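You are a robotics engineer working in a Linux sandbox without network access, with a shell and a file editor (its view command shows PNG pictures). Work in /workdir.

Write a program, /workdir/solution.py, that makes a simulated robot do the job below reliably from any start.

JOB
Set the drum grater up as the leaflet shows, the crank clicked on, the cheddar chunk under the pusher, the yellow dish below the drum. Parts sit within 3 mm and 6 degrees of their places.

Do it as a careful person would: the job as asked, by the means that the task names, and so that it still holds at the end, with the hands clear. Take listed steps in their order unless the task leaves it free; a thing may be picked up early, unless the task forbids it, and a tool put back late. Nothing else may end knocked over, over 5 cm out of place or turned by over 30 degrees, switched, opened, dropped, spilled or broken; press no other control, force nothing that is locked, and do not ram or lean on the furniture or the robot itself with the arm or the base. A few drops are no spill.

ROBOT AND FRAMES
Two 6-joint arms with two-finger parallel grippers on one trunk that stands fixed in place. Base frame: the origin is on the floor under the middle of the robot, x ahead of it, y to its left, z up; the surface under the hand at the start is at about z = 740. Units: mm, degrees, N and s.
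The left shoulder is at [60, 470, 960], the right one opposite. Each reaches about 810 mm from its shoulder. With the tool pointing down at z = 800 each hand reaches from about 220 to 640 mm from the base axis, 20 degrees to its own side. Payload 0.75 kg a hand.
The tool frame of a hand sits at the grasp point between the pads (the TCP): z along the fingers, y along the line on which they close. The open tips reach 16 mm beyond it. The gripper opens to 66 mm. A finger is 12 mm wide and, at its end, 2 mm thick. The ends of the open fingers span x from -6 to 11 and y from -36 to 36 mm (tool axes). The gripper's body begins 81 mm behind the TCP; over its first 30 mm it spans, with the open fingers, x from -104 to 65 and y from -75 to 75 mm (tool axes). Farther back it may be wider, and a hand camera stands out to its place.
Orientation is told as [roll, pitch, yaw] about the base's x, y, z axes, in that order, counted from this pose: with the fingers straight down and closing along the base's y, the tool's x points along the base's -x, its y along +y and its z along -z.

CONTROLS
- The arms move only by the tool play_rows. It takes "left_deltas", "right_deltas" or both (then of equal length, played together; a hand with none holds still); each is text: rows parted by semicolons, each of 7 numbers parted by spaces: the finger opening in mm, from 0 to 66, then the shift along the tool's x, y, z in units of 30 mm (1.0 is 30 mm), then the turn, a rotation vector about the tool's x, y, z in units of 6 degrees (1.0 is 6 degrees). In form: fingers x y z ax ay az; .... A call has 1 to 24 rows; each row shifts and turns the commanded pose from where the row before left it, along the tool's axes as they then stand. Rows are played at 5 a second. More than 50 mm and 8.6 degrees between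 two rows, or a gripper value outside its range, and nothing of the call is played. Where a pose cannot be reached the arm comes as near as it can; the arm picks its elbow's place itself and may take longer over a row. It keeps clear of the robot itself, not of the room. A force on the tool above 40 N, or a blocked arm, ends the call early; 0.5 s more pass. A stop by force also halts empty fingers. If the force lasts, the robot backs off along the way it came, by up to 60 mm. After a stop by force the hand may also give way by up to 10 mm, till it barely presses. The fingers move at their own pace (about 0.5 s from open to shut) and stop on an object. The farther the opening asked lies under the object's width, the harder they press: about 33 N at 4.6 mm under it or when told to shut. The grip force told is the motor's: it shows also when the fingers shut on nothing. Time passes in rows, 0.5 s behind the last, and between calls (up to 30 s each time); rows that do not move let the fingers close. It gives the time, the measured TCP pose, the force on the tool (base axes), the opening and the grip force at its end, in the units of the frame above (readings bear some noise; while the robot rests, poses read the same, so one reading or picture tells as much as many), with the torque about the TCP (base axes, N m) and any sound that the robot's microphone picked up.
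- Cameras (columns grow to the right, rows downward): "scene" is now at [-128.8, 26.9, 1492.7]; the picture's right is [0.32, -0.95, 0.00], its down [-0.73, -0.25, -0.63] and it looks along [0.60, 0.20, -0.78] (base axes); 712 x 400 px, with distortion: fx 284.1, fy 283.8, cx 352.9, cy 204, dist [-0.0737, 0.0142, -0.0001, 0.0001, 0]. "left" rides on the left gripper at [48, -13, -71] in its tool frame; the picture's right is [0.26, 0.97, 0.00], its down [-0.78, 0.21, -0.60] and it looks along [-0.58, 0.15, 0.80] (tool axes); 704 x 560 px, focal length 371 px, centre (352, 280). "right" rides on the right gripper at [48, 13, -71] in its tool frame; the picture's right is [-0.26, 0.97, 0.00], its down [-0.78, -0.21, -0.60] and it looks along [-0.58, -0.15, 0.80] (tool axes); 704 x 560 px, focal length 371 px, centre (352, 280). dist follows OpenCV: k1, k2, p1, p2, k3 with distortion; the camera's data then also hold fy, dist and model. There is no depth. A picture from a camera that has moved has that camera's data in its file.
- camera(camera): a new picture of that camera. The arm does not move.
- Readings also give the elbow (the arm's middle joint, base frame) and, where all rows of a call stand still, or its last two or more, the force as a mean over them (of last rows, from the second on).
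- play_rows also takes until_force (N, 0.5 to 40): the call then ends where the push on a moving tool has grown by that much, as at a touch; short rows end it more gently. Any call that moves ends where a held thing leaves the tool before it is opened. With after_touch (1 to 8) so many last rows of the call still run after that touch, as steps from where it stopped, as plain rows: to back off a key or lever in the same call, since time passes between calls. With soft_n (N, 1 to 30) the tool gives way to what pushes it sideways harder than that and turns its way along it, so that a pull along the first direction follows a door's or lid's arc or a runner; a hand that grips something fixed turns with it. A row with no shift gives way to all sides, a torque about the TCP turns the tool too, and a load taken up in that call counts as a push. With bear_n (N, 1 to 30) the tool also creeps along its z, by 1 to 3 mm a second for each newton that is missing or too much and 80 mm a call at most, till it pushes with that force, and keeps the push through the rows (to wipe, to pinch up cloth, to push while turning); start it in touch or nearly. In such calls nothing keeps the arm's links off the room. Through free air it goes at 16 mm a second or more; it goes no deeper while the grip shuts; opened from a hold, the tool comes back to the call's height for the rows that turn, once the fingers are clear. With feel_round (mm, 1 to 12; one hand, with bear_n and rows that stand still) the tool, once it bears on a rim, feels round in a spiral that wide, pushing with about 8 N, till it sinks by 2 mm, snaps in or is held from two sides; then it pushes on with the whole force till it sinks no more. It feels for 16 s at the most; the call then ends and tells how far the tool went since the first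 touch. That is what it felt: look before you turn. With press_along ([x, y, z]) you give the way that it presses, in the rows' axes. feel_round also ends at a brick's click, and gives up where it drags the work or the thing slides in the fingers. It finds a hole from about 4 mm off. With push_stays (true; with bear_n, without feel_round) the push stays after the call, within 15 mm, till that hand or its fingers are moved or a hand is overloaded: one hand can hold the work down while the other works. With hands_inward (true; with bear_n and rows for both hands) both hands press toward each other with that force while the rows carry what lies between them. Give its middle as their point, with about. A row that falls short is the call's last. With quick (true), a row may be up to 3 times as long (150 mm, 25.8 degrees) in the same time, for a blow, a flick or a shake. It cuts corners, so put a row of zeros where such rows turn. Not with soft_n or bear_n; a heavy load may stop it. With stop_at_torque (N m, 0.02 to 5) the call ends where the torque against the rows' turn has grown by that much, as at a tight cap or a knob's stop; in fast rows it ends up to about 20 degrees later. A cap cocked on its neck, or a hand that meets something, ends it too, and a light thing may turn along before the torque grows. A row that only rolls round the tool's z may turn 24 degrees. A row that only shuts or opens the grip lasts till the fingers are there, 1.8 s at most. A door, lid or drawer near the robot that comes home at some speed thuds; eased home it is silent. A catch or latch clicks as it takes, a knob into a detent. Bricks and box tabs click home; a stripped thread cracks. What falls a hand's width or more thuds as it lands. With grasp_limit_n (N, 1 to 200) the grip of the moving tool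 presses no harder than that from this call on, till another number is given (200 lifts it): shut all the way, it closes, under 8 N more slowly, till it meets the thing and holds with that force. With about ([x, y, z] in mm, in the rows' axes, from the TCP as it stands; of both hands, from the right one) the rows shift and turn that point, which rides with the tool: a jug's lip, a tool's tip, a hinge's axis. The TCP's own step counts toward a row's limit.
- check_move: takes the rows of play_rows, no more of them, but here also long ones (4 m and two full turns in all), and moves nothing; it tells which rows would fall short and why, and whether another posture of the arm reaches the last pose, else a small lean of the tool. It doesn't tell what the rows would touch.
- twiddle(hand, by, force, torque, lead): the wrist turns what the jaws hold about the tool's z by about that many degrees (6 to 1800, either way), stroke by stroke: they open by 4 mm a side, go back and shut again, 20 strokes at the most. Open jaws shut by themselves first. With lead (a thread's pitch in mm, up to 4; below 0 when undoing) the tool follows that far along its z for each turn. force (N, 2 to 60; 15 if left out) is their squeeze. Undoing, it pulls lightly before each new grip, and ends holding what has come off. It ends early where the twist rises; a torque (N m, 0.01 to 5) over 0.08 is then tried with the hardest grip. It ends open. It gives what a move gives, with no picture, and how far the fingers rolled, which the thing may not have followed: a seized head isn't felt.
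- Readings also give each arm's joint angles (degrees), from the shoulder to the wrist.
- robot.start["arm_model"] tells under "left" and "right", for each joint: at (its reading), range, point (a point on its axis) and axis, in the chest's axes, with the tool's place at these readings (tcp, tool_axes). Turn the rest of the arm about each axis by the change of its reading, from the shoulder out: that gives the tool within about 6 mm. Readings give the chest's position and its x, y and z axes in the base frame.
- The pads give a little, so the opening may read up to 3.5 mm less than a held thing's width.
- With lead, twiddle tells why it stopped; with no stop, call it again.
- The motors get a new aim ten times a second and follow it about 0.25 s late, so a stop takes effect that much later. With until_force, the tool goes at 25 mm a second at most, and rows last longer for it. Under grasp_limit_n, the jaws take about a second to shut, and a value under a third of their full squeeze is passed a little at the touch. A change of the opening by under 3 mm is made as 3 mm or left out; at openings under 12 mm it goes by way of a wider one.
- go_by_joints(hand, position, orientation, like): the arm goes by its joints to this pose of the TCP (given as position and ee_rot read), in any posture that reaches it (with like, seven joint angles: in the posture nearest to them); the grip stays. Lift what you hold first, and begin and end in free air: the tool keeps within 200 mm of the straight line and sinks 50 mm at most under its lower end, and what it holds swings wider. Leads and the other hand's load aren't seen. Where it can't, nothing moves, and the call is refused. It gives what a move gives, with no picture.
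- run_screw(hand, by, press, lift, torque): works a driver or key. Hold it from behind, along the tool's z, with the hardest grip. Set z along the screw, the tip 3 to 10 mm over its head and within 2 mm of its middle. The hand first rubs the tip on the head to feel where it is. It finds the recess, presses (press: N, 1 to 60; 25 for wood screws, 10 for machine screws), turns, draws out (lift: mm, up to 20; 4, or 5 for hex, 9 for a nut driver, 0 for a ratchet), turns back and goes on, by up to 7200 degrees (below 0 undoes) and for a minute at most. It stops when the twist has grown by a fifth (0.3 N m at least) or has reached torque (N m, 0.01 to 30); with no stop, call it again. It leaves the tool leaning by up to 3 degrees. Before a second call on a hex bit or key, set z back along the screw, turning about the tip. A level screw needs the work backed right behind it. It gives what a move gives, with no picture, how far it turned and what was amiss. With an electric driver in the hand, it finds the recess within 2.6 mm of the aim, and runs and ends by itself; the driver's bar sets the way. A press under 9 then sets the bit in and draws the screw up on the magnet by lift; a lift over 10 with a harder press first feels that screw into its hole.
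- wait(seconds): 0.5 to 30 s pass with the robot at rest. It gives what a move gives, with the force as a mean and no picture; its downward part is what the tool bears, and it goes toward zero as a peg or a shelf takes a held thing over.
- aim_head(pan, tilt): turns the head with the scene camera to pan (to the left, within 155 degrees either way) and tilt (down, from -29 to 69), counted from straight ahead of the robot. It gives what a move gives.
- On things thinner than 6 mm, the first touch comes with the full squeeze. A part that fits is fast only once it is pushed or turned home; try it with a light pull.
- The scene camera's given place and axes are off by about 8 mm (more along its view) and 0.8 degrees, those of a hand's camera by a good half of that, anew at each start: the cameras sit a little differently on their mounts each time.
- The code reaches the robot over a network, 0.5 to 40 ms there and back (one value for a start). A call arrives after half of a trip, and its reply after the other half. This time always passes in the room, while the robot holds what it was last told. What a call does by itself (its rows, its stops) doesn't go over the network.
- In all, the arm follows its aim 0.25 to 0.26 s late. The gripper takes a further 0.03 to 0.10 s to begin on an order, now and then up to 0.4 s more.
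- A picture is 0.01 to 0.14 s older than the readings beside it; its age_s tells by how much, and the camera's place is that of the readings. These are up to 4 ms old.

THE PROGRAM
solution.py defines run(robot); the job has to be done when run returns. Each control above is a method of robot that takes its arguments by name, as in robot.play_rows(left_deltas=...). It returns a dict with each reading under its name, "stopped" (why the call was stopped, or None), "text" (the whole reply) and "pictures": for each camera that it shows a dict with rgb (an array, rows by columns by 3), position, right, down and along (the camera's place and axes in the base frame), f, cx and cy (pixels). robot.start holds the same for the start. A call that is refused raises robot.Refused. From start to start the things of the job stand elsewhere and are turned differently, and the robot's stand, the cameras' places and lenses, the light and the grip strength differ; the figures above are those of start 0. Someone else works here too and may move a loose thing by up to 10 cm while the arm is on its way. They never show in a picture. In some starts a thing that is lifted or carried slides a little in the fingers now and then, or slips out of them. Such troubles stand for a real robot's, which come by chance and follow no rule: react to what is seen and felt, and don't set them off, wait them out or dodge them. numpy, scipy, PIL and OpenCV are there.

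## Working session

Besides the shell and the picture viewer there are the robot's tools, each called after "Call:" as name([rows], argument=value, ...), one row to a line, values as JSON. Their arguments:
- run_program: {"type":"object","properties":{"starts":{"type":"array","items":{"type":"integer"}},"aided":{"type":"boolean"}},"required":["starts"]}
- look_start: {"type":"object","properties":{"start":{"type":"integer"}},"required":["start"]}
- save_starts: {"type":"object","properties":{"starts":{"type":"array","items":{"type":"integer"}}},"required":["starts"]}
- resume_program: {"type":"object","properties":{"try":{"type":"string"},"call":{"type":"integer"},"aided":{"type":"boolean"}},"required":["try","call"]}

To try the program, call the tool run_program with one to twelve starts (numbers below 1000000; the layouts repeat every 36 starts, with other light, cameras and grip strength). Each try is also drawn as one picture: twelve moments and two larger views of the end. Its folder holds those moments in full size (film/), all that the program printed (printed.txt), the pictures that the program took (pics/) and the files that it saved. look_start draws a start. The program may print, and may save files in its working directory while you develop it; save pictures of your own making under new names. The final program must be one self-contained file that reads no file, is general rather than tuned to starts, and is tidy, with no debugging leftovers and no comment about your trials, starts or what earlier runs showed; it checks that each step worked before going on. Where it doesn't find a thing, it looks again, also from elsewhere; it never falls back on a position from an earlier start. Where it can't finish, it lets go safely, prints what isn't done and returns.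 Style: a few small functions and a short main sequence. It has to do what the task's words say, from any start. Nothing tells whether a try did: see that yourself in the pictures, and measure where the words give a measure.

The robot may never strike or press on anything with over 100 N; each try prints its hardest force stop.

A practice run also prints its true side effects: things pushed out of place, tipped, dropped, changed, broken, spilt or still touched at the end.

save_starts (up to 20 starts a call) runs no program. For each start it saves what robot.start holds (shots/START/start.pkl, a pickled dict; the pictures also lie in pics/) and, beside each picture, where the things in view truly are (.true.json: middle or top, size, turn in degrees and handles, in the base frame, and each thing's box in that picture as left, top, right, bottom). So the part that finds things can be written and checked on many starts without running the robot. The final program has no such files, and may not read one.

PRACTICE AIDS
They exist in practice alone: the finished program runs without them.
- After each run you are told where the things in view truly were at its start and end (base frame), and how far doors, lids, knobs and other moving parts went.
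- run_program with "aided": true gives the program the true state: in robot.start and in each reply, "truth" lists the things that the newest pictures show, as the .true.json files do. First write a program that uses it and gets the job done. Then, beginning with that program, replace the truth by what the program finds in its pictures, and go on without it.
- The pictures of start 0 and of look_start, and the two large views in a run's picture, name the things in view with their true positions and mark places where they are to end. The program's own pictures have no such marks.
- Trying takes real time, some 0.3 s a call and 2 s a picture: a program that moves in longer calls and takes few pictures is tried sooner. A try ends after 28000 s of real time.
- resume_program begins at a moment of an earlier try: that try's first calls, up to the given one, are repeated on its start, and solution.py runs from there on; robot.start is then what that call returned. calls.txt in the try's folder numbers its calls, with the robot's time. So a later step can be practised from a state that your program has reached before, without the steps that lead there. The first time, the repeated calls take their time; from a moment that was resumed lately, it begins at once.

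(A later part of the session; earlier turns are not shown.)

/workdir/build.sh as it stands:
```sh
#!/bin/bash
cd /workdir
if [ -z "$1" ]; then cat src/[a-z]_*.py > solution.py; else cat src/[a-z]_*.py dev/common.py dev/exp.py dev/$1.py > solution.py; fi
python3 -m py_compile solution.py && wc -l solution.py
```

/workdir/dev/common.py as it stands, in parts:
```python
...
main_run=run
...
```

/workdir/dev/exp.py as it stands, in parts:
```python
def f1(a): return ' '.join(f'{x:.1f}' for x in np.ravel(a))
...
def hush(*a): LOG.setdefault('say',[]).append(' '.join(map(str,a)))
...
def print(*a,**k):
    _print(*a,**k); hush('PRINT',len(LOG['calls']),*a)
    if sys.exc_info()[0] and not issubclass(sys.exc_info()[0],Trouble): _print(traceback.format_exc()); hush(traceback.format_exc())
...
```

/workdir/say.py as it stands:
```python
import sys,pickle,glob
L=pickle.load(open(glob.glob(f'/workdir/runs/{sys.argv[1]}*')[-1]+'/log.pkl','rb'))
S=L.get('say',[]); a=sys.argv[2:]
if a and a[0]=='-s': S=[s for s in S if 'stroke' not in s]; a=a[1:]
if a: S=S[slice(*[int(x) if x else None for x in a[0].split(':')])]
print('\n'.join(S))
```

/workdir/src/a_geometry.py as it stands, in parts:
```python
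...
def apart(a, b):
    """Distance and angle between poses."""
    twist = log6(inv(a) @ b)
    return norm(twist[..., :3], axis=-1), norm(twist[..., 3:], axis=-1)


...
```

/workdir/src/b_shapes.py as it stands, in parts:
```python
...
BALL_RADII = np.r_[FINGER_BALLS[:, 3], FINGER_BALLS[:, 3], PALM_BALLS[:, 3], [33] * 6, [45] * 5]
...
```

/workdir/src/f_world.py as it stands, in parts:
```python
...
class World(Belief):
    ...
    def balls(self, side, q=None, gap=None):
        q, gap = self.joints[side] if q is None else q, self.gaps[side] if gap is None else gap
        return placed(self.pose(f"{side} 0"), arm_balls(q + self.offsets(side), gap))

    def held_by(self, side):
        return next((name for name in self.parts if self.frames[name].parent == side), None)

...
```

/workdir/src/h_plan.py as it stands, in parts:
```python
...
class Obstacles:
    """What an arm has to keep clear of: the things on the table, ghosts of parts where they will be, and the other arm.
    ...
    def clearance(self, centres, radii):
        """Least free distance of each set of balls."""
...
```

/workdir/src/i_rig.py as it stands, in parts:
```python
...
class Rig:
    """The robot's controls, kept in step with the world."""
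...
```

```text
truly, at the end (base frame, mm): grater base middle [482.0, 38.0, 760.0], turned 102.0 degrees; grater column middle [474.0, 77.0, 793.0], turned 102.0 degrees; grater housing middle [474.0, 77.0, 861.0], turned 103.0 degrees; shredding drum middle [473.0, 78.0, 865.0], turned -167.0 degrees; cheddar chunk middle [473.0, 78.0, 914.0], turned -77.0 degrees; feed chute middle [474.0, 77.0, 930.0], turned 103.0 degrees; food pusher middle [473.0, 76.0, 968.0], turned -77.0 degrees; yellow dish middle [493.0, -10.0, 777.0], turned 59.0 degrees; grater crank middle [458.0, 140.0, 831.0], turned -166.0 degrees; cinnamon tin middle [485.0, 420.0, 748.0], turned 0.0 degrees; yellow mailer right inner wall middle [441.0, 527.0, 741.0], turned to 0.0 degrees (shut 90.0, open 0.0); yellow mailer right wall top middle [441.0, 559.0, 741.0], turned to 0.0 degrees (shut 90.0, open 0.0); yellow mailer right outer wall middle [441.0, 592.0, 741.0], turned to -0.0 degrees (shut 90.0, open 0.0); yellow mailer right front ear middle [358.0, 601.0, 741.0], turned to -0.0 degrees (shut 90.0, open 0.0); yellow mailer right back ear middle [523.0, 601.0, 741.0], turned to 0.0 degrees (shut 90.0, open 0.0)
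truly, parts that move: yellow mailer right inner wall turns from 90 (shut) to 0 (open) degrees: 0 at the start, 0 to 0 on the way, 0 at the end; yellow mailer right wall top turns from 90 (shut) to 0 (open) degrees: 0 at the start, 0 to 0 on the way, 0 at the end; yellow mailer right outer wall turns from 90 (shut) to 0 (open) degrees: -0 at the start, -0 to -0 on the way, -0 at the end; yellow mailer right front ear turns from 90 (shut) to 0 (open) degrees: -0 at the start, -0 to -0 on the way, -0 at the end; yellow mailer right back ear turns from 90 (shut) to 0 (open) degrees: 0 at the start, 0 to 0 on the way, 0 at the end; yellow mailer right lid wing turns from 90 (shut) to 0 (open) degrees: 0 at the start, 0 to 0 on the way, 0 at the end; yellow mailer front wall turns from 90 (shut) to 0 (open) degrees: 0 at the start, 0 to 0 on the way, 0 at the end
Looking again: the cheddar has turned in the fingers.

start 306: the program ran to its end; ended at 1133 s after 510 calls; force stops 0; side effects: none; picture: runs/055_start306/film.png
truly, at the start (base frame, mm): grater base middle [463.0, 48.0, 760.0], turned -88.0 degrees; grater column middle [507.0, 302.0, 777.0], turned -36.0 degrees; grater housing middle [564.0, 226.0, 790.0], turned -178.0 degrees; shredding drum middle [450.0, 210.0, 795.0], turned -88.0 degrees; cheddar chunk middle [525.0, -109.0, 761.0], turned 83.0 degrees; feed chute middle [331.0, 67.0, 770.0], turned -166.0 degrees; food pusher middle [580.0, -218.0, 773.0], turned 136.0 degrees; yellow dish middle [315.0, 264.0, 761.0], turned -129.0 degrees; grater crank middle [356.0, -40.0, 752.0], turned 86.0 degrees; cinnamon tin middle [435.0, 370.0, 748.0], turned 0.0 degrees
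truly, at the end (base frame, mm): grater base middle [463.0, 48.0, 760.0], turned -88.0 degrees; grater column middle [465.0, 8.0, 793.0], turned 91.0 degrees; grater housing middle [465.0, 8.0, 861.0], turned -89.0 degrees; shredding drum middle [465.0, 8.0, 865.0], turned 1.0 degrees; cheddar chunk middle [465.0, 9.0, 914.0], turned 91.0 degrees; feed chute middle [465.0, 8.0, 930.0], turned 91.0 degrees; food pusher middle [466.0, 8.0, 968.0], turned -89.0 degrees; yellow dish middle [461.0, 99.0, 777.0], turned -36.0 degrees; grater crank middle [466.0, -55.0, 831.0], turned 5.0 degrees; cinnamon tin middle [435.0, 370.0, 748.0], turned 0.0 degrees; yellow mailer right inner wall middle [391.0, 477.0, 741.0], turned to 0.0 degrees (shut 90.0, open 0.0); yellow mailer right wall top middle [391.0, 509.0, 741.0], turned to 0.0 degrees (shut 90.0, open 0.0); yellow mailer right outer wall middle [391.0, 542.0, 741.0], turned to -0.0 degrees (shut 90.0, open 0.0); yellow mailer right back ear middle [473.0, 551.0, 741.0], turned to 0.0 degrees (shut 90.0, open 0.0); yellow mailer right front ear middle [308.0, 551.0, 741.0], turned to -0.0 degrees (shut 90.0, open 0.0); yellow mailer right lid wing middle [556.0, 561.0, 741.0], turned to 0.0 degrees (shut 90.0, open 0.0)
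truly, parts that move: yellow mailer right inner wall turns from 90 (shut) to 0 (open) degrees: 0 at the start, 0 to 0 on the way, 0 at the end; yellow mailer right wall top turns from 90 (shut) to 0 (open) degrees: 0 at the start, 0 to 0 on the way, 0 at the end; yellow mailer right outer wall turns from 90 (shut) to 0 (open) degrees: -0 at the start, -0 to -0 on the way, -0 at the end; yellow mailer right back ear turns from 90 (shut) to 0 (open) degrees: 0 at the start, 0 to 0 on the way, 0 at the end; yellow mailer right front ear turns from 90 (shut) to 0 (open) degrees: -0 at the start, -0 to -0 on the way, -0 at the end; yellow mailer right lid wing turns from 90 (shut) to 0 (open) degrees: 0 at the start, 0 to 0 on the way, 0 at the end; yellow mailer front wall turns from 90 (shut) to 0 (open) degrees: 0 at the start, 0 to 0 on the way, 0 at the end
Looking again: the crank is not where it was.

start 307: the program ran to its end; ended at 934 s after 434 calls; force stops 0; side effects: none; picture: runs/055_start307/film.png
truly, at the start (base frame, mm): grater base middle [485.0, 70.0, 760.0], turned -90.0 degrees; grater column middle [388.0, 212.0, 777.0], turned -51.0 degrees; grater housing middle [559.0, 231.0, 790.0], turned 6.0 degrees; shredding drum middle [292.0, -43.0, 795.0], turned -18.0 degrees; cheddar chunk middle [322.0, 47.0, 761.0], turned -56.0 degrees; feed chute middle [348.0, 129.0, 770.0], turned 93.0 degrees; food pusher middle [433.0, -150.0, 773.0], turned -112.0 degrees; yellow dish middle [304.0, 267.0, 761.0], turned 177.0 degrees; grater crank middle [531.0, -100.0, 752.0], turned 135.0 degrees; cinnamon tin middle [435.0, 420.0, 748.0], turned 0.0 degrees
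truly, at the end (base frame, mm): grater base middle [485.0, 70.0, 760.0], turned -90.0 degrees; grater column middle [485.0, 30.0, 793.0], turned 90.0 degrees; grater housing middle [485.0, 31.0, 861.0], turned -90.0 degrees; shredding drum middle [485.0, 31.0, 865.0], turned 2.0 degrees; cheddar chunk middle [485.0, 32.0, 914.0], turned -90.0 degrees; feed chute middle [485.0, 31.0, 930.0], turned 90.0 degrees; food pusher middle [486.0, 31.0, 968.0], turned -90.0 degrees; yellow dish middle [486.0, 119.0, 777.0], turned -94.0 degrees; grater crank middle [484.0, -33.0, 831.0], turned 178.0 degrees; cinnamon tin middle [435.0, 420.0, 748.0], turned 0.0 degrees; yellow mailer right inner wall middle [391.0, 527.0, 741.0], turned to 0.0 degrees (shut 90.0, open 0.0); yellow mailer right wall top middle [391.0, 559.0, 741.0], turned to 0.0 degrees (shut 90.0, open 0.0); yellow mailer right outer wall middle [391.0, 592.0, 741.0], turned to -0.0 degrees (shut 90.0, open 0.0); yellow mailer right back ear middle [473.0, 601.0, 741.0], turned to 0.0 degrees (shut 90.0, open 0.0); yellow mailer right front ear middle [308.0, 601.0, 741.0], turned to -0.0 degrees (shut 90.0, open 0.0); yellow mailer right lid wing middle [556.0, 611.0, 741.0], turned to 0.0 degrees (shut 90.0, open 0.0)
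truly, parts that move: yellow mailer right inner wall turns from 90 (shut) to 0 (open) degrees: 0 at the start, 0 to 0 on the way, 0 at the end; yellow mailer right wall top turns from 90 (shut) to 0 (open) degrees: 0 at the start, 0 to 0 on the way, 0 at the end; yellow mailer right outer wall turns from 90 (shut) to 0 (open) degrees: -0 at the start, -0 to -0 on the way, -0 at the end; yellow mailer right back ear turns from 90 (shut) to 0 (open) degrees: 0 at the start, 0 to 0 on the way, 0 at the end; yellow mailer right front ear turns from 90 (shut) to 0 (open) degrees: -0 at the start, -0 to -0 on the way, -0 at the end; yellow mailer right lid wing turns from 90 (shut) to 0 (open) degrees: 0 at the start, 0 to 0 on the way, 0 at the end
Looking again: cannot make out the drum.

start 309: the program ran to its end; ended at 1131 s after 501 calls; force stops 0; side effects: none; picture: runs/055_start309/film.png
truly, at the start (base frame, mm): grater base middle [491.0, -20.0, 760.0], turned 113.0 degrees; grater column middle [433.0, -187.0, 777.0], turned -99.0 degrees; grater housing middle [582.0, 208.0, 790.0], turned -45.0 degrees; shredding drum middle [325.0, -49.0, 795.0], turned -55.0 degrees; cheddar chunk middle [470.0, 191.0, 761.0], turned -60.0 degrees; feed chute middle [349.0, -148.0, 770.0], turned 36.0 degrees; food pusher middle [599.0, -178.0, 773.0], turned -84.0 degrees; yellow dish middle [357.0, 177.0, 761.0], turned -114.0 degrees; grater crank middle [614.0, -261.0, 752.0], turned -163.0 degrees; cinnamon tin middle [485.0, 320.0, 748.0], turned 0.0 degrees; yellow mailer right inner wall middle [440.0, 427.0, 741.0], turned to 0.0 degrees (shut 90.0, open 0.0); yellow mailer right wall top middle [440.0, 459.0, 741.0], turned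 to 0.0 degrees (shut 90.0, open 0.0); yellow mailer right outer wall middle [440.0, 492.0, 741.0], turned to -0.0 degrees (shut 90.0, open 0.0); yellow mailer right front ear middle [358.0, 502.0, 741.0], turned to -0.0 degrees (shut 90.0, open 0.0); leaflet middle [786.0, 42.0, 873.0], turned -96.0 degrees; yellow mailer right back ear middle [522.0, 502.0, 741.0], turned to 0.0 degrees (shut 90.0, open 0.0)
truly, at the end (base frame, mm): grater base middle [491.0, -20.0, 760.0], turned 113.0 degrees; grater column middle [475.0, 16.0, 793.0], turned -67.0 degrees; grater housing middle [475.0, 16.0, 861.0], turned 113.0 degrees; shredding drum middle [476.0, 16.0, 865.0], turned -157.0 degrees; cheddar chunk middle [476.0, 15.0, 914.0], turned -67.0 degrees; feed chute middle [475.0, 16.0, 930.0], turned -67.0 degrees; food pusher middle [476.0, 17.0, 968.0], turned -67.0 degrees; yellow dish middle [511.0, -66.0, 777.0], turned -56.0 degrees; grater crank middle [452.0, 75.0, 831.0], turned 22.0 degrees; yellow mailer right inner wall middle [440.0, 427.0, 741.0], turned to 0.0 degrees (shut 90.0, open 0.0); cinnamon tin middle [485.0, 320.0, 748.0], turned 0.0 degrees; yellow mailer right wall top middle [440.0, 459.0, 741.0], turned to 0.0 degrees (shut 90.0, open 0.0); yellow mailer right outer wall middle [440.0, 492.0, 741.0], turned to -0.0 degrees (shut 90.0, open 0.0); yellow mailer right front ear middle [358.0, 502.0, 741.0], turned to -0.0 degrees (shut 90.0, open 0.0); yellow mailer right back ear middle [522.0, 502.0, 741.0], turned to 0.0 degrees (shut 90.0, open 0.0); yellow mailer middle [440.0, 610.0, 741.0], turned -90.0 degrees
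truly, parts that move: yellow mailer right inner wall turns from 90 (shut) to 0 (open) degrees: 0 at the start, 0 to 0 on the way, 0 at the end; yellow mailer right wall top turns from 90 (shut) to 0 (open) degrees: 0 at the start, 0 to 0 on the way, 0 at the end; yellow mailer right outer wall turns from 90 (shut) to 0 (open) degrees: -0 at the start, -0 to -0 on the way, -0 at the end; yellow mailer right front ear turns from 90 (shut) to 0 (open) degrees: -0 at the start, -0 to -0 on the way, -0 at the end; yellow mailer right back ear turns from 90 (shut) to 0 (open) degrees: 0 at the start, 0 to 0 on the way, 0 at the end; yellow mailer front wall turns from 90 (shut) to 0 (open) degrees: 0 at the start, 0 to 0 on the way, 0 at the end; yellow mailer right lid wing turns from 90 (shut) to 0 (open) degrees: 0 at the start, 0 to 0 on the way, 0 at the end

start 310: the program ran to its end; ended at 1317 s after 575 calls; force stops 0; side effects: none; picture: runs/055_start310/film.png
truly, at the start (base frame, mm): grater base middle [536.0, -3.0, 760.0], turned 97.0 degrees; grater column middle [430.0, -9.0, 777.0], turned -38.0 degrees; grater housing middle [580.0, 235.0, 790.0], turned 160.0 degrees; shredding drum middle [479.0, 201.0, 795.0], turned 174.0 degrees; cheddar chunk middle [345.0, 56.0, 761.0], turned 75.0 degrees; feed chute middle [448.0, -234.0, 770.0], turned -36.0 degrees; food pusher middle [348.0, -201.0, 773.0], turned 90.0 degrees; yellow dish middle [375.0, 223.0, 761.0], turned 166.0 degrees; grater crank middle [603.0, -217.0, 752.0], turned 72.0 degrees; cinnamon tin middle [485.0, 320.0, 748.0], turned 0.0 degrees; yellow mailer right inner wall middle [440.0, 427.0, 741.0], turned to 0.0 degrees (shut 90.0, open 0.0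); yellow mailer right wall top middle [440.0, 459.0, 741.0], turned to 0.0 degrees (shut 90.0, open 0.0)
truly, at the end (base frame, mm): grater base middle [536.0, -3.0, 760.0], turned 97.0 degrees; grater column middle [531.0, 37.0, 793.0], turned -83.0 degrees; grater housing middle [532.0, 38.0, 861.0], turned 96.0 degrees; shredding drum middle [532.0, 38.0, 865.0], turned -175.0 degrees; cheddar chunk middle [532.0, 37.0, 914.0], turned 97.0 degrees; feed chute middle [531.0, 38.0, 930.0], turned -84.0 degrees; food pusher middle [532.0, 39.0, 968.0], turned 96.0 degrees; yellow dish middle [541.0, -53.0, 777.0], turned 169.0 degrees; grater crank middle [525.0, 101.0, 831.0], turned -148.0 degrees; yellow mailer right inner wall middle [440.0, 427.0, 741.0], turned to 0.0 degrees (shut 90.0, open 0.0); cinnamon tin middle [485.0, 320.0, 748.0], turned 0.0 degrees; yellow mailer right wall top middle [440.0, 459.0, 741.0], turned to 0.0 degrees (shut 90.0, open 0.0); yellow mailer right outer wall middle [440.0, 492.0, 741.0], turned to -0.0 degrees (shut 90.0, open 0.0); yellow mailer right front ear middle [358.0, 502.0, 741.0], turned to -0.0 degrees (shut 90.0, open 0.0); yellow mailer right back ear middle [522.0, 502.0, 741.0], turned to 0.0 degrees (shut 90.0, open 0.0); yellow mailer front wall middle [357.0, 610.0, 741.0], turned to 0.0 degrees (shut 90.0, open 0.0)
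truly, parts that move: yellow mailer right inner wall turns from 90 (shut) to 0 (open) degrees: 0 at the start, 0 to 0 on the way, 0 at the end; yellow mailer right wall top turns from 90 (shut) to 0 (open) degrees: 0 at the start, 0 to 0 on the way, 0 at the end; yellow mailer right outer wall turns from 90 (shut) to 0 (open) degrees: -0 at the start, -0 to -0 on the way, -0 at the end; yellow mailer right front ear turns from 90 (shut) to 0 (open) degrees: -0 at the start, -0 to -0 on the way, -0 at the end; yellow mailer right back ear turns from 90 (shut) to 0 (open) degrees: 0 at the start, 0 to 0 on the way, 0 at the end; yellow mailer front wall turns from 90 (shut) to 0 (open) degrees: 0 at the start, 0 to 0 on the way, 0 at the end; yellow mailer right lid wing turns from 90 (shut) to 0 (open) degrees: 0 at the start, 0 to 0 on the way, 0 at the end; yellow mailer lid turns from 90 (shut) to 0 (open) degrees: -0 at the start, -0 to -0 on the way, -0 at the end
Looking again: stopped in row 6 (right hand): the held thing left the tool; the commanded pose is now the measured one.
Looking again: the crank slid in the fingers.
Looking again: no way to take the crank and bring it there.

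start 312: the program ran to its end; ended at 1045 s after 477 calls; force stops 0; side effects: none; picture: runs/055_start312/film.png
truly, at the start (base frame, mm): grater base middle [486.0, 73.0, 760.0], turned -90.0 degrees; grater column middle [524.0, -85.0, 777.0], turned -30.0 degrees; grater housing middle [537.0, 351.0, 790.0], turned -93.0 degrees; shredding drum middle [420.0, 296.0, 795.0], turned 168.0 degrees; cheddar chunk middle [605.0, 114.0, 761.0], turned -37.0 degrees; feed chute middle [289.0, 137.0, 770.0], turned 18.0 degrees; food pusher middle [425.0, -101.0, 773.0], turned -41.0 degrees; yellow dish middle [321.0, 358.0, 761.0], turned 96.0 degrees; grater crank middle [310.0, 2.0, 752.0], turned -155.0 degrees; cinnamon tin middle [435.0, 420.0, 748.0], turned 0.0 degrees; yellow mailer right inner wall middle [390.0, 527.0, 741.0], turned to 0.0 degrees (shut 90.0, open 0.0); yellow mailer right wall top middle [390.0, 559.0, 741.0], turned to 0.0 degrees (shut 90.0, open 0.0)
truly, at the end (base frame, mm): grater base middle [486.0, 73.0, 760.0], turned -90.0 degrees; grater column middle [486.0, 33.0, 793.0], turned 90.0 degrees; grater housing middle [485.0, 33.0, 861.0], turned -90.0 degrees; shredding drum middle [485.0, 34.0, 865.0], turned 0.0 degrees; cheddar chunk middle [485.0, 33.0, 914.0], turned -91.0 degrees; feed chute middle [485.0, 33.0, 930.0], turned 89.0 degrees; food pusher middle [485.0, 33.0, 968.0], turned 89.0 degrees; yellow dish middle [486.0, 122.0, 778.0], turned -176.0 degrees; grater crank middle [485.0, -30.0, 831.0], turned 121.0 degrees; cinnamon tin middle [435.0, 420.0, 748.0], turned 0.0 degrees; yellow mailer right inner wall middle [390.0, 527.0, 741.0], turned to 0.0 degrees (shut 90.0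, open 0.0); yellow mailer right wall top middle [390.0, 559.0, 741.0], turned to 0.0 degrees (shut 90.0, open 0.0); yellow mailer right outer wall middle [390.0, 592.0, 741.0], turned to -0.0 degrees (shut 90.0, open 0.0); yellow mailer right back ear middle [472.0, 602.0, 741.0], turned to 0.0 degrees (shut 90.0, open 0.0); yellow mailer right front ear middle [308.0, 601.0, 741.0], turned to -0.0 degrees (shut 90.0, open 0.0); yellow mailer right lid wing middle [556.0, 612.0, 741.0], turned to 0.0 degrees (shut 90.0, open 0.0)
truly, parts that move: yellow mailer right inner wall turns from 90 (shut) to 0 (open) degrees: 0 at the start, 0 to 0 on the way, 0 at the end; yellow mailer right wall top turns from 90 (shut) to 0 (open) degrees: 0 at the start, 0 to 0 on the way, 0 at the end; yellow mailer right outer wall turns from 90 (shut) to 0 (open) degrees: -0 at the start, -0 to -0 on the way, -0 at the end; yellow mailer right back ear turns from 90 (shut) to 0 (open) degrees: 0 at the start, 0 to 0 on the way, 0 at the end; yellow mailer right front ear turns from 90 (shut) to 0 (open) degrees: -0 at the start, -0 to -0 on the way, -0 at the end; yellow mailer right lid wing turns from 90 (shut) to 0 (open) degrees: 0 at the start, 0 to 0 on the way, 0 at the end; yellow mailer lid turns from 90 (shut) to 0 (open) degrees: -0 at the start, -0 to -0 on the way, -0 at the end
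Looking again: cannot make out the drum.

start 314: the program ran to its end; ended at 1082 s after 495 calls; force stops 0; side effects: none; picture: runs/055_start314/film.png
truly, at the start (base frame, mm): grater base middle [472.0, 69.0, 760.0], turned 133.0 degrees; grater column middle [304.0, -220.0, 777.0], turned 149.0 degrees; grater housing middle [523.0, 255.0, 790.0], turned 78.0 degrees; shredding drum middle [420.0, 244.0, 795.0], turned 14.0 degrees; cheddar chunk middle [400.0, -93.0, 761.0], turned 34.0 degrees; feed chute middle [311.0, 79.0, 770.0], turned -123.0 degrees; food pusher middle [307.0, -113.0, 773.0], turned -12.0 degrees; yellow dish middle [327.0, 246.0, 761.0], turned -90.0 degrees; grater crank middle [534.0, -142.0, 752.0], turned -120.0 degrees; cinnamon tin middle [435.0, 370.0, 748.0], turned 0.0 degrees; yellow mailer right inner wall middle [391.0, 477.0, 741.0], turned to 0.0 degrees (shut 90.0, open 0.0); leaflet middle [713.0, 35.0, 873.0], turned -84.0 degrees
truly, at the end (base frame, mm): grater base middle [472.0, 69.0, 760.0], turned 133.0 degrees; grater column middle [444.0, 98.0, 793.0], turned -46.0 degrees; grater housing middle [444.0, 98.0, 861.0], turned 133.0 degrees; shredding drum middle [444.0, 97.0, 865.0], turned -136.0 degrees; cheddar chunk middle [444.0, 97.0, 914.0], turned -47.0 degrees; feed chute middle [444.0, 98.0, 930.0], turned 133.0 degrees; food pusher middle [444.0, 97.0, 968.0], turned -47.0 degrees; yellow dish middle [507.0, 34.0, 777.0], turned 108.0 degrees; grater crank middle [401.0, 144.0, 831.0], turned -132.0 degrees; cinnamon tin middle [435.0, 370.0, 748.0], turned 0.0 degrees; yellow mailer right inner wall middle [391.0, 477.0, 741.0], turned to 0.0 degrees (shut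 90.0, open 0.0); yellow mailer right wall top middle [391.0, 509.0, 741.0], turned to 0.0 degrees (shut 90.0, open 0.0); yellow mailer right outer wall middle [391.0, 542.0, 741.0], turned to -0.0 degrees (shut 90.0, open 0.0); yellow mailer right back ear middle [473.0, 551.0, 741.0], turned to 0.0 degrees (shut 90.0, open 0.0); yellow mailer right front ear middle [308.0, 551.0, 741.0], turned to -0.0 degrees (shut 90.0, open 0.0); yellow mailer right lid wing middle [556.0, 561.0, 741.0], turned to 0.0 degrees (shut 90.0, open 0.0)
truly, parts that move: yellow mailer right inner wall turns from 90 (shut) to 0 (open) degrees: 0 at the start, 0 to 0 on the way, 0 at the end; yellow mailer right wall top turns from 90 (shut) to 0 (open) degrees: 0 at the start, 0 to 0 on the way, 0 at the end; yellow mailer right outer wall turns from 90 (shut) to 0 (open) degrees: -0 at the start, -0 to -0 on the way, -0 at the end; yellow mailer right back ear turns from 90 (shut) to 0 (open) degrees: 0 at the start, 0 to 0 on the way, 0 at the end; yellow mailer right front ear turns from 90 (shut) to 0 (open) degrees: -0 at the start, -0 to -0 on the way, -0 at the end; yellow mailer right lid wing turns from 90 (shut) to 0 (open) degrees: 0 at the start, 0 to 0 on the way, 0 at the end; yellow mailer front wall turns from 90 (shut) to 0 (open) degrees: 0 at the start, 0 to 0 on the way, 0 at the end
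Looking again: the crank is not where it was.

start 315: the program ran to its end; ended at 1136 s after 515 calls; force stops 0; side effects: none; picture: runs/055_start315/film.png
truly, at the start (base frame, mm): grater base middle [535.0, 20.0, 760.0], turned -90.0 degrees; grater column middle [653.0, 2.0, 777.0], turned 145.0 degrees; grater housing middle [590.0, 255.0, 790.0], turned -62.0 degrees; shredding drum middle [407.0, 62.0, 795.0], turned 12.0 degrees; cheddar chunk middle [487.0, 279.0, 761.0], turned 48.0 degrees; feed chute middle [619.0, -191.0, 770.0], turned 23.0 degrees; food pusher middle [386.0, -17.0, 773.0], turned 178.0 degrees; yellow dish middle [339.0, 191.0, 761.0], turned -168.0 degrees; grater crank middle [424.0, -147.0, 752.0], turned 119.0 degrees; cinnamon tin middle [485.0, 370.0, 748.0], turned 0.0 degrees; yellow mailer right inner wall middle [440.0, 477.0, 741.0], turned to 0.0 degrees (shut 90.0, open 0.0); yellow mailer right wall top middle [440.0, 509.0, 741.0], turned to 0.0 degrees (shut 90.0, open 0.0); yellow mailer right front ear middle [358.0, 552.0, 741.0], turned to -0.0 degrees (shut 90.0, open 0.0); yellow mailer right outer wall middle [440.0, 542.0, 741.0], turned to -0.0 degrees (shut 90.0, open 0.0)
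truly, at the end (base frame, mm): grater base middle [535.0, 21.0, 760.0], turned -90.0 degrees; grater column middle [535.0, -19.0, 793.0], turned 90.0 degrees; grater housing middle [535.0, -19.0, 861.0], turned -92.0 degrees; shredding drum middle [536.0, -19.0, 865.0], turned -2.0 degrees; cheddar chunk middle [535.0, -19.0, 914.0], turned 88.0 degrees; feed chute middle [536.0, -19.0, 930.0], turned 88.0 degrees; food pusher middle [537.0, -19.0, 968.0], turned -92.0 degrees; yellow dish middle [536.0, 71.0, 777.0], turned -74.0 degrees; grater crank middle [535.0, -83.0, 831.0], turned 0.0 degrees; cinnamon tin middle [485.0, 370.0, 748.0], turned 0.0 degrees; yellow mailer right inner wall middle [440.0, 477.0, 741.0], turned to 0.0 degrees (shut 90.0, open 0.0); yellow mailer right wall top middle [440.0, 509.0, 741.0], turned to 0.0 degrees (shut 90.0, open 0.0); yellow mailer right outer wall middle [440.0, 542.0, 741.0], turned to -0.0 degrees (shut 90.0, open 0.0); yellow mailer right front ear middle [358.0, 552.0, 741.0], turned to -0.0 degrees (shut 90.0, open 0.0); yellow mailer right back ear middle [522.0, 552.0, 741.0], turned to 0.0 degrees (shut 90.0, open 0.0); yellow mailer right lid wing middle [606.0, 562.0, 741.0], turned to 0.0 degrees (shut 90.0, open 0.0)
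truly, parts that move: yellow mailer right inner wall turns from 90 (shut) to 0 (open) degrees: 0 at the start, 0 to 0 on the way, 0 at the end; yellow mailer right wall top turns from 90 (shut) to 0 (open) degrees: 0 at the start, 0 to 0 on the way, 0 at the end; yellow mailer right front ear turns from 90 (shut) to 0 (open) degrees: -0 at the start, -0 to -0 on the way, -0 at the end; yellow mailer right outer wall turns from 90 (shut) to 0 (open) degrees: -0 at the start, -0 to -0 on the way, -0 at the end; yellow mailer right back ear turns from 90 (shut) to 0 (open) degrees: 0 at the start, 0 to 0 on the way, 0 at the end; yellow mailer right lid wing turns from 90 (shut) to 0 (open) degrees: 0 at the start, 0 to 0 on the way, 0 at the end; yellow mailer front wall turns from 90 (shut) to 0 (open) degrees: 0 at the start, 0 to 0 on the way, 0 at the end
Looking again: something holds up the left hand.

start 317: the program ran to its end; ended at 994 s after 458 calls; force stops 0; side effects: none; picture: runs/055_start317/film.png
truly, at the start (base frame, mm): grater base middle [522.0, -25.0, 760.0], turned 84.0 degrees; grater column middle [298.0, 336.0, 777.0], turned -168.0 degrees; grater housing middle [523.0, 154.0, 790.0], turned 7.0 degrees; shredding drum middle [455.0, 270.0, 795.0], turned -108.0 degrees; cheddar chunk middle [317.0, -8.0, 761.0], turned 177.0 degrees; feed chute middle [380.0, -94.0, 770.0], turned 23.0 degrees; food pusher middle [410.0, -181.0, 773.0], turned 171.0 degrees; yellow dish middle [355.0, 228.0, 761.0], turned -2.0 degrees; grater crank middle [512.0, -223.0, 752.0], turned 0.0 degrees; cinnamon tin middle [435.0, 370.0, 748.0], turned 0.0 degrees; yellow mailer right inner wall middle [391.0, 477.0, 741.0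], turned to 0.0 degrees (shut 90.0, open 0.0); leaflet middle [741.0, 37.0, 873.0], turned -78.0 degrees
truly, at the end (base frame, mm): grater base middle [522.0, -25.0, 760.0], turned 84.0 degrees; grater column middle [527.0, 15.0, 793.0], turned 83.0 degrees; grater housing middle [527.0, 15.0, 861.0], turned 82.0 degrees; shredding drum middle [527.0, 15.0, 865.0], turned 170.0 degrees; cheddar chunk middle [528.0, 16.0, 914.0], turned -98.0 degrees; feed chute middle [527.0, 15.0, 930.0], turned 82.0 degrees; food pusher middle [528.0, 14.0, 968.0], turned -98.0 degrees; yellow dish middle [518.0, -74.0, 777.0], turned 120.0 degrees; grater crank middle [536.0, 78.0, 831.0], turned -12.0 degrees; cinnamon tin middle [435.0, 370.0, 748.0], turned 0.0 degrees; yellow mailer right inner wall middle [391.0, 477.0, 741.0], turned to 0.0 degrees (shut 90.0, open 0.0); yellow mailer right wall top middle [391.0, 509.0, 741.0], turned to 0.0 degrees (shut 90.0, open 0.0); yellow mailer right outer wall middle [391.0, 542.0, 741.0], turned to -0.0 degrees (shut 90.0, open 0.0); yellow mailer right back ear middle [473.0, 551.0, 741.0], turned to 0.0 degrees (shut 90.0, open 0.0); yellow mailer right front ear middle [308.0, 551.0, 741.0], turned to -0.0 degrees (shut 90.0, open 0.0); yellow mailer right lid wing middle [556.0, 561.0, 741.0], turned to 0.0 degrees (shut 90.0, open 0.0)
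truly, parts that move: yellow mailer right inner wall turns from 90 (shut) to 0 (open) degrees: 0 at the start, 0 to 0 on the way, 0 at the end; yellow mailer right wall top turns from 90 (shut) to 0 (open) degrees: 0 at the start, 0 to 0 on the way, 0 at the end; yellow mailer right outer wall turns from 90 (shut) to 0 (open) degrees: -0 at the start, -0 to -0 on the way, -0 at the end; yellow mailer right back ear turns from 90 (shut) to 0 (open) degrees: 0 at the start, 0 to 0 on the way, 0 at the end; yellow mailer right front ear turns from 90 (shut) to 0 (open) degrees: -0 at the start, -0 to -0 on the way, -0 at the end; yellow mailer right lid wing turns from 90 (shut) to 0 (open) degrees: 0 at the start, 0 to 0 on the way, 0 at the end; yellow mailer front wall turns from 90 (shut) to 0 (open) degrees: 0 at the start, 0 to 0 on the way, 0 at the end
Looking again: cannot make out the drum.
```

View /workdir/v/a.png

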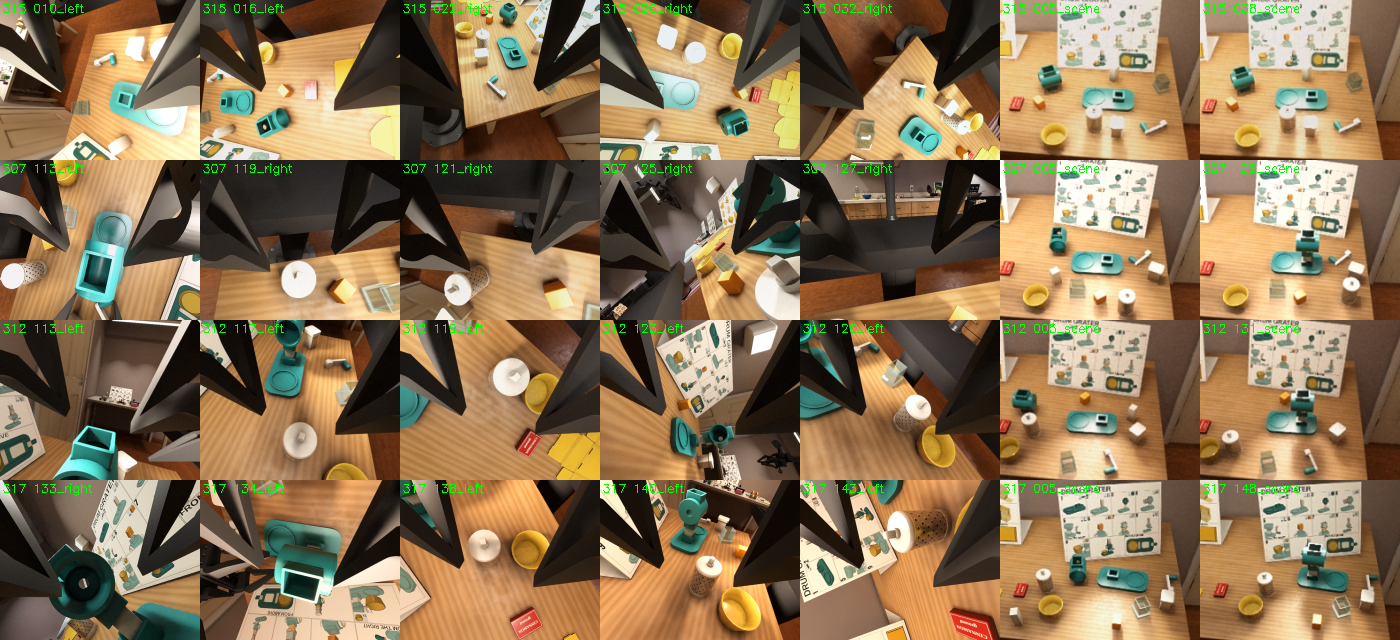

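```bash
cd /workdir && sed -n 24,34p runs/055_start315/calls.txt | tr '\n' ';'; cat > dev/hold.py <<'EOF'
_cf=Rig.check_free
def check_free(self,side):
    arm=self.arms[side]; r=self.reply; w=self.world
    room=Obstacles(w,[w.held_by(side)]).clearance(w.balls(side),BALL_RADII) if w.margins is not None else 0
    hush(f'[{self.robot.n}] {side} lag {apart(arm.aim,arm.told)[0]:.1f}',f1((arm.told-arm.aim)[:3,3]),'at',f1(r[side+'_position']),'F',f1(r[side+'_force']),'q',f1(w.joints[side]),'room',f1(room))
    if self.robot.n>75: raise KeyboardInterrupt
    _cf(self,side)
Rig.check_free=check_free
def dev(robot):
    try: main_run(robot)
    except KeyboardInterrupt: pass
EOF
./build.sh hold
```

```text
24 72.0 s play_rows;25 74.3 s play_rows;26 105.3 s aim_head;27 105.4 s camera;28 109.3 s play_rows;29 109.3 s camera;30 114.2 s play_rows;31 114.2 s camera;32 119.9 s play_rows;33 125.2 s play_rows;34 128.9 s play_rows;2554 solution.py
```

Call:
run_program(starts=[315], aided=true)

```text
start 315: the program ran to its end; ended at 213 s after 79 calls; force stops 0; side effects: none; picture: runs/056_start315/film.png
truly, at the start (base frame, mm): grater base middle [535.0, 20.0, 760.0], turned -90.0 degrees; grater column middle [653.0, 2.0, 777.0], turned 145.0 degrees; grater housing middle [590.0, 255.0, 790.0], turned -62.0 degrees; shredding drum middle [407.0, 62.0, 795.0], turned 12.0 degrees; cheddar chunk middle [487.0, 279.0, 761.0], turned 48.0 degrees; feed chute middle [619.0, -191.0, 770.0], turned 23.0 degrees; food pusher middle [386.0, -17.0, 773.0], turned 178.0 degrees; yellow dish middle [339.0, 191.0, 761.0], turned -168.0 degrees; grater crank middle [424.0, -147.0, 752.0], turned 119.0 degrees; cinnamon tin middle [485.0, 370.0, 748.0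], turned 0.0 degrees; yellow mailer right inner wall middle [440.0, 477.0, 741.0], turned to 0.0 degrees (shut 90.0, open 0.0); yellow mailer right wall top middle [440.0, 509.0, 741.0], turned to 0.0 degrees (shut 90.0, open 0.0); yellow mailer right front ear middle [358.0, 552.0, 741.0], turned to -0.0 degrees (shut 90.0, open 0.0); yellow mailer right outer wall middle [440.0, 542.0, 741.0], turned to -0.0 degrees (shut 90.0, open 0.0)
truly, at the end (base frame, mm): grater base middle [535.0, 20.0, 760.0], turned -90.0 degrees; grater column middle [535.0, -20.0, 793.0], turned 90.0 degrees; grater housing middle [590.0, 255.0, 790.0], turned -62.0 degrees; shredding drum middle [407.0, 62.0, 795.0], turned 12.0 degrees; feed chute middle [619.0, -191.0, 770.0], turned 23.0 degrees; food pusher middle [386.0, -17.0, 773.0], turned 178.0 degrees; yellow dish middle [339.0, 191.0, 761.0], turned -168.0 degrees; grater crank middle [424.0, -147.0, 752.0], turned 119.0 degrees; cinnamon tin middle [485.0, 370.0, 748.0], turned 0.0 degrees; yellow mailer right inner wall middle [440.0, 477.0, 741.0], turned to 0.0 degrees (shut 90.0, open 0.0); yellow mailer right wall top middle [440.0, 509.0, 741.0], turned to 0.0 degrees (shut 90.0, open 0.0); leaflet middle [805.0, 41.0, 873.0], turned -90.0 degrees; yellow mailer right back ear middle [522.0, 552.0, 741.0], turned to 0.0 degrees (shut 90.0, open 0.0); yellow mailer right outer wall middle [440.0, 542.0, 741.0], turned to -0.0 degrees (shut 90.0, open 0.0); yellow mailer right front ear middle [358.0, 552.0, 741.0], turned to -0.0 degrees (shut 90.0, open 0.0); yellow mailer back wall middle [524.0, 660.0, 741.0], turned to -0.0 degrees (shut 90.0, open 0.0)
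truly, parts that move: yellow mailer right inner wall turns from 90 (shut) to 0 (open) degrees: 0 at the start, 0 to 0 on the way, 0 at the end; yellow mailer right wall top turns from 90 (shut) to 0 (open) degrees: 0 at the start, 0 to 0 on the way, 0 at the end; yellow mailer right front ear turns from 90 (shut) to 0 (open) degrees: -0 at the start, -0 to -0 on the way, -0 at the end; yellow mailer right outer wall turns from 90 (shut) to 0 (open) degrees: -0 at the start, -0 to -0 on the way, -0 at the end; yellow mailer right back ear turns from 90 (shut) to 0 (open) degrees: 0 at the start, 0 to 0 on the way, 0 at the end; yellow mailer right lid wing turns from 90 (shut) to 0 (open) degrees: 0 at the start, 0 to 0 on the way, 0 at the end; yellow mailer front wall turns from 90 (shut) to 0 (open) degrees: 0 at the start, 0 to 0 on the way, 0 at the end; yellow mailer back wall turns from 90 (shut) to 0 (open) degrees: -0 at the start, -0 to -0 on the way, -0 at the end
```

```bash
cd /workdir && ./build.sh && cmp solution.py old/solution_final_c.py && echo final restored; python3 say.py $(ls runs | tail -1) | grep -v ^parts | cut -c1-190 | sed -n 9,46p
```

```text
2439 solution.py
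final restored
[22] right lag 2.2 -1.8 1.2 -0.2 at 467.5 -317.6 1000.0 F 1.3 0.5 -1.7 q 2.0 0.1 119.3 68.8 47.9 95.1 room 0.0
[25] right lag 0.7 -0.3 0.6 -0.4 at 397.8 -379.2 1064.7 F -0.7 -0.9 0.0 q 14.9 -5.1 95.1 0.3 85.2 -0.2 room 0.0
[25 t=75] == survey
plan column left 152 tilt 60 59 w 26 sk 14.0 at 11.2 2.2 77.1 to [ 338. -198.  740.]
[26] left lag 6.8 0.8 -0.4 6.7 at 599.7 26.4 839.0 F 2.3 -2.8 -1.5 q -45.3 53.8 65.4 78.5 21.3 -93.9 room 34.0
[28] left lag 8.0 1.6 -2.2 7.5 at 625.8 19.8 828.1 F -2.6 2.4 -1.7 q -43.3 59.6 56.1 69.7 18.7 -81.9 room 14.3
[30] left lag 8.1 1.9 -2.9 7.3 at 637.8 14.0 822.6 F -0.3 1.3 -0.3 q -42.9 63.4 49.4 62.8 19.4 -74.4 room 9.4
[31] left lag 7.1 2.4 0.5 6.6 at 644.2 7.2 819.2 F 4.6 -5.4 -4.6 q -42.8 66.4 44.2 57.7 19.7 -69.1 room 6.7
[32] left lag 3.5 2.2 -0.1 2.7 at 644.9 11.1 822.5 F -0.8 -0.3 -0.2 q -42.5 65.4 45.7 59.0 19.5 -70.5 room 9.4
[33] left lag 5.7 2.5 -0.9 5.0 at 644.3 11.5 816.3 F -1.0 -0.1 -1.9 q -42.5 66.0 45.5 59.0 19.5 -69.7 room 9.3
[35] left lag 3.8 2.0 -0.6 3.1 at 644.6 11.0 859.0 F -2.5 2.3 -0.7 q -42.5 61.3 46.7 51.6 21.0 -62.3 room 65.2
 [36] hold column True 25.1 q0.87 -1.5 -0.2 -1.2 -12.7 1.4 -6.7
plan column left 164 tilt 60 61 w 26 sk 14.0 at 11.2 0.5 75.1 to [ 338. -198.  740.]
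[38] left lag 6.7 -0.1 -0.2 6.7 at 355.2 -185.7 860.0 F 7.5 -12.4 -4.6 q -56.5 61.0 49.2 -72.3 37.2 87.7 room 46.9
 [39] hold column True 25.1 q0.87 -1.3 -0.5 -2.6 -12.9 1.5 -6.2
[40] left lag 5.2 0.9 -2.0 4.7 at 352.5 -184.7 832.9 F -5.5 6.0 0.1 q -56.6 63.6 49.6 -76.7 36.7 93.2 room 29.6
[43] left lag 3.3 -1.2 -0.6 3.0 at 365.2 -139.9 850.2 F 3.0 -3.7 -3.4 q -53.2 54.1 65.7 -85.1 37.4 105.0 room 19.8
[44 t=137] == down
plan column right 1 tilt 45 45 w 30 sk 0 at 0.0 0.7 61.9 to [534. -22. 756.]
[46] left lag 2.1 1.3 1.5 -0.4 at 397.3 377.2 1067.6 F -5.8 1.3 -3.0 q -15.5 -5.2 94.6 0.1 85.6 -0.5 room 136.1
[47] right lag 2.6 0.9 0.0 2.5 at 306.9 -214.1 833.8 F 1.2 2.4 -2.9 q 67.9 16.8 128.7 -61.6 48.8 132.0 room 16.0
[49] right lag 4.0 1.8 2.3 2.8 at 330.8 -223.8 813.8 F -2.0 -1.4 -1.5 q 63.6 20.9 128.3 -67.7 45.9 136.4 room 4.9
[51] right lag 4.1 0.3 2.9 2.8 at 344.1 -224.3 804.2 F 0.2 2.0 -2.3 q 61.5 23.1 127.5 -71.5 44.2 138.0 room 7.0
[52] right lag 3.8 -0.2 3.0 2.4 at 348.9 -224.8 799.2 F 1.1 -0.9 0.8 q 60.6 24.2 126.9 -72.0 43.7 138.4 room 7.1
[54] right lag 3.8 -0.7 2.5 2.8 at 347.6 -223.4 837.0 F -0.4 0.4 -3.5 q 60.6 17.4 126.6 -64.8 45.7 128.8 room 50.3
 [55] hold column True 28.9 q0.93 -0.2 -0.2 0.4 -0.8 0.5 -0.1
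[56] right lag 2.8 -1.0 1.9 1.8 at 540.1 -37.6 861.6 F 5.8 7.4 0.2 q 51.3 51.5 55.2 -40.3 53.7 76.2 room 62.5
 [57] hold column True 28.9 q0.88 0.1 -0.3 1.5 -0.9 0.6 -0.4
[57 t=162] == fetched column
[58] right lag 4.5 -0.5 1.9 4.1 at 539.2 -38.5 841.0 F 7.5 10.0 -1.9 q 51.3 53.1 56.2 -41.3 51.9 78.5 room 43.5
[59] left lag 3.4 1.7 0.4 2.9 at 542.5 78.5 836.1 F -0.1 -0.4 -1.5 q -24.9 50.6 74.3 -78.8 50.9 107.6 room 35.6
 [61] lined 0.4 1.0 30.7 -0.3 -0.2 0.0 sd 0.5 0.3 0.3 0.4 0.3 0.4
[62] right lag 6.1 0.5 4.1 4.4 at 539.2 -41.2 836.8 F -1.5 -1.6 -2.1 q 51.1 53.7 55.5 -40.7 53.0 78.2 room 43.5
[63] right lag 6.0 -0.2 4.0 4.5 at 540.8 -38.8 836.9 F -6.3 -9.3 -1.7 q 51.1 53.6 55.8 -41.0 51.7 78.1 room 45.9
  [64] stroke 21.4 F0: 2.2 -1.5 24.0 -0.5 -0.2 0.0 | 3.6 8.0 -2.4
  [65] stroke 19.0 F2.5: -0.7 0.5 15.2 0.2 -0.2 -0.1 | -0.4 -0.5 -2.7
  [66] stroke 10.2 F0: -0.5 0.0 8.7 0.0 0.1 0.2 | -3.5 -4.3 -2.6
  [67] stroke 3.7 F0: 0.2 0.2 3.4 -0.1 -0.1 0.1 | -3.9 -4.7 0.3
```

```bash
cd /workdir && grep -n aim_head runs/055_start315/calls.txt | tr '\n' ';'; python3 - <<'EOF'
import glob,cv2,numpy as np,json
fs=sorted(glob.glob('/workdir/runs/055_start315/pics/*.png'),key=lambda f:int(f.split('/')[-1].split('_')[0]))
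k=[i for i,f in enumerate(fs) if 'scene' in f]; print([fs[i].split('/')[-1] for i in k]); i=k[3]; ims=[]
for f in fs[i-7:i+1]:
    im=cv2.imread(f)
    im=cv2.resize(im[90:270,240:466],(300,240)) if 'scene' in f else cv2.resize(im,(300,240),interpolation=cv2.INTER_AREA)[::-1,::-1].copy()
    cv2.putText(im,f.split('/')[-1][:-4],(2,12),0,0.4,(0,255,0),1); ims.append(im); j=json.load(open(f[:-4]+'.json')); print(f.split('/')[-1],j['position'])
cv2.imwrite('/workdir/v/a.png',np.vstack([np.hstack(ims[:4]),np.hstack(ims[4:])]))
EOF
```

```text
3:3 8.5 s aim_head;26:26 105.3 s aim_head;116:116 329.9 s aim_head;493:493 1069.5 s aim_head;['000_scene.png', '005_scene.png', '038_scene.png', '143_scene.png', '541_scene.png']
106_left.png [555.7, 9.6, 937.1]
117_left.png [552.6, 8.1, 905.8]
120_right.png [465.0, -173.7, 840.0]
121_left.png [552.7, 46.6, 948.9]
126_left.png [543.5, 438.3, 827.9]
131_left.png [463.5, 183.5, 822.0]
133_left.png [497.1, 194.7, 822.6]
143_scene.png [-123.6, 5.7, 1494.0]
```

View /workdir/v/a.png

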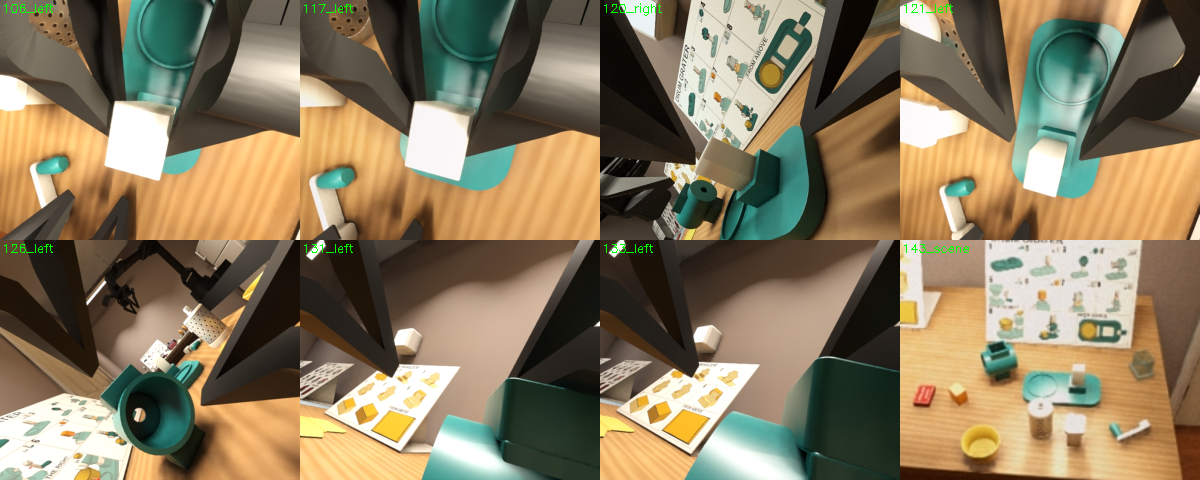

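```bash
cd /workdir && sed -n 104,116p runs/055_start315/calls.txt | tr '\n' ';'; cat > solution.py <<'EOF'
def run(robot):
    print(robot.start["text"][:700])
    print(robot.wait(seconds=1)["left_force"])
    print(robot.camera(camera="scene")["pictures"]["scene"]["position"])
EOF
```

```text
104 310.2 s play_rows;105 312.9 s play_rows;106 312.9 s camera;107 314.9 s play_rows;108 314.9 s camera;109 316.5 s play_rows;110 318.0 s play_rows;111 319.3 s play_rows;112 320.2 s play_rows;113 322.7 s play_rows;114 328.2 s play_rows;115 328.9 s play_rows;116 329.9 s aim_head;
```

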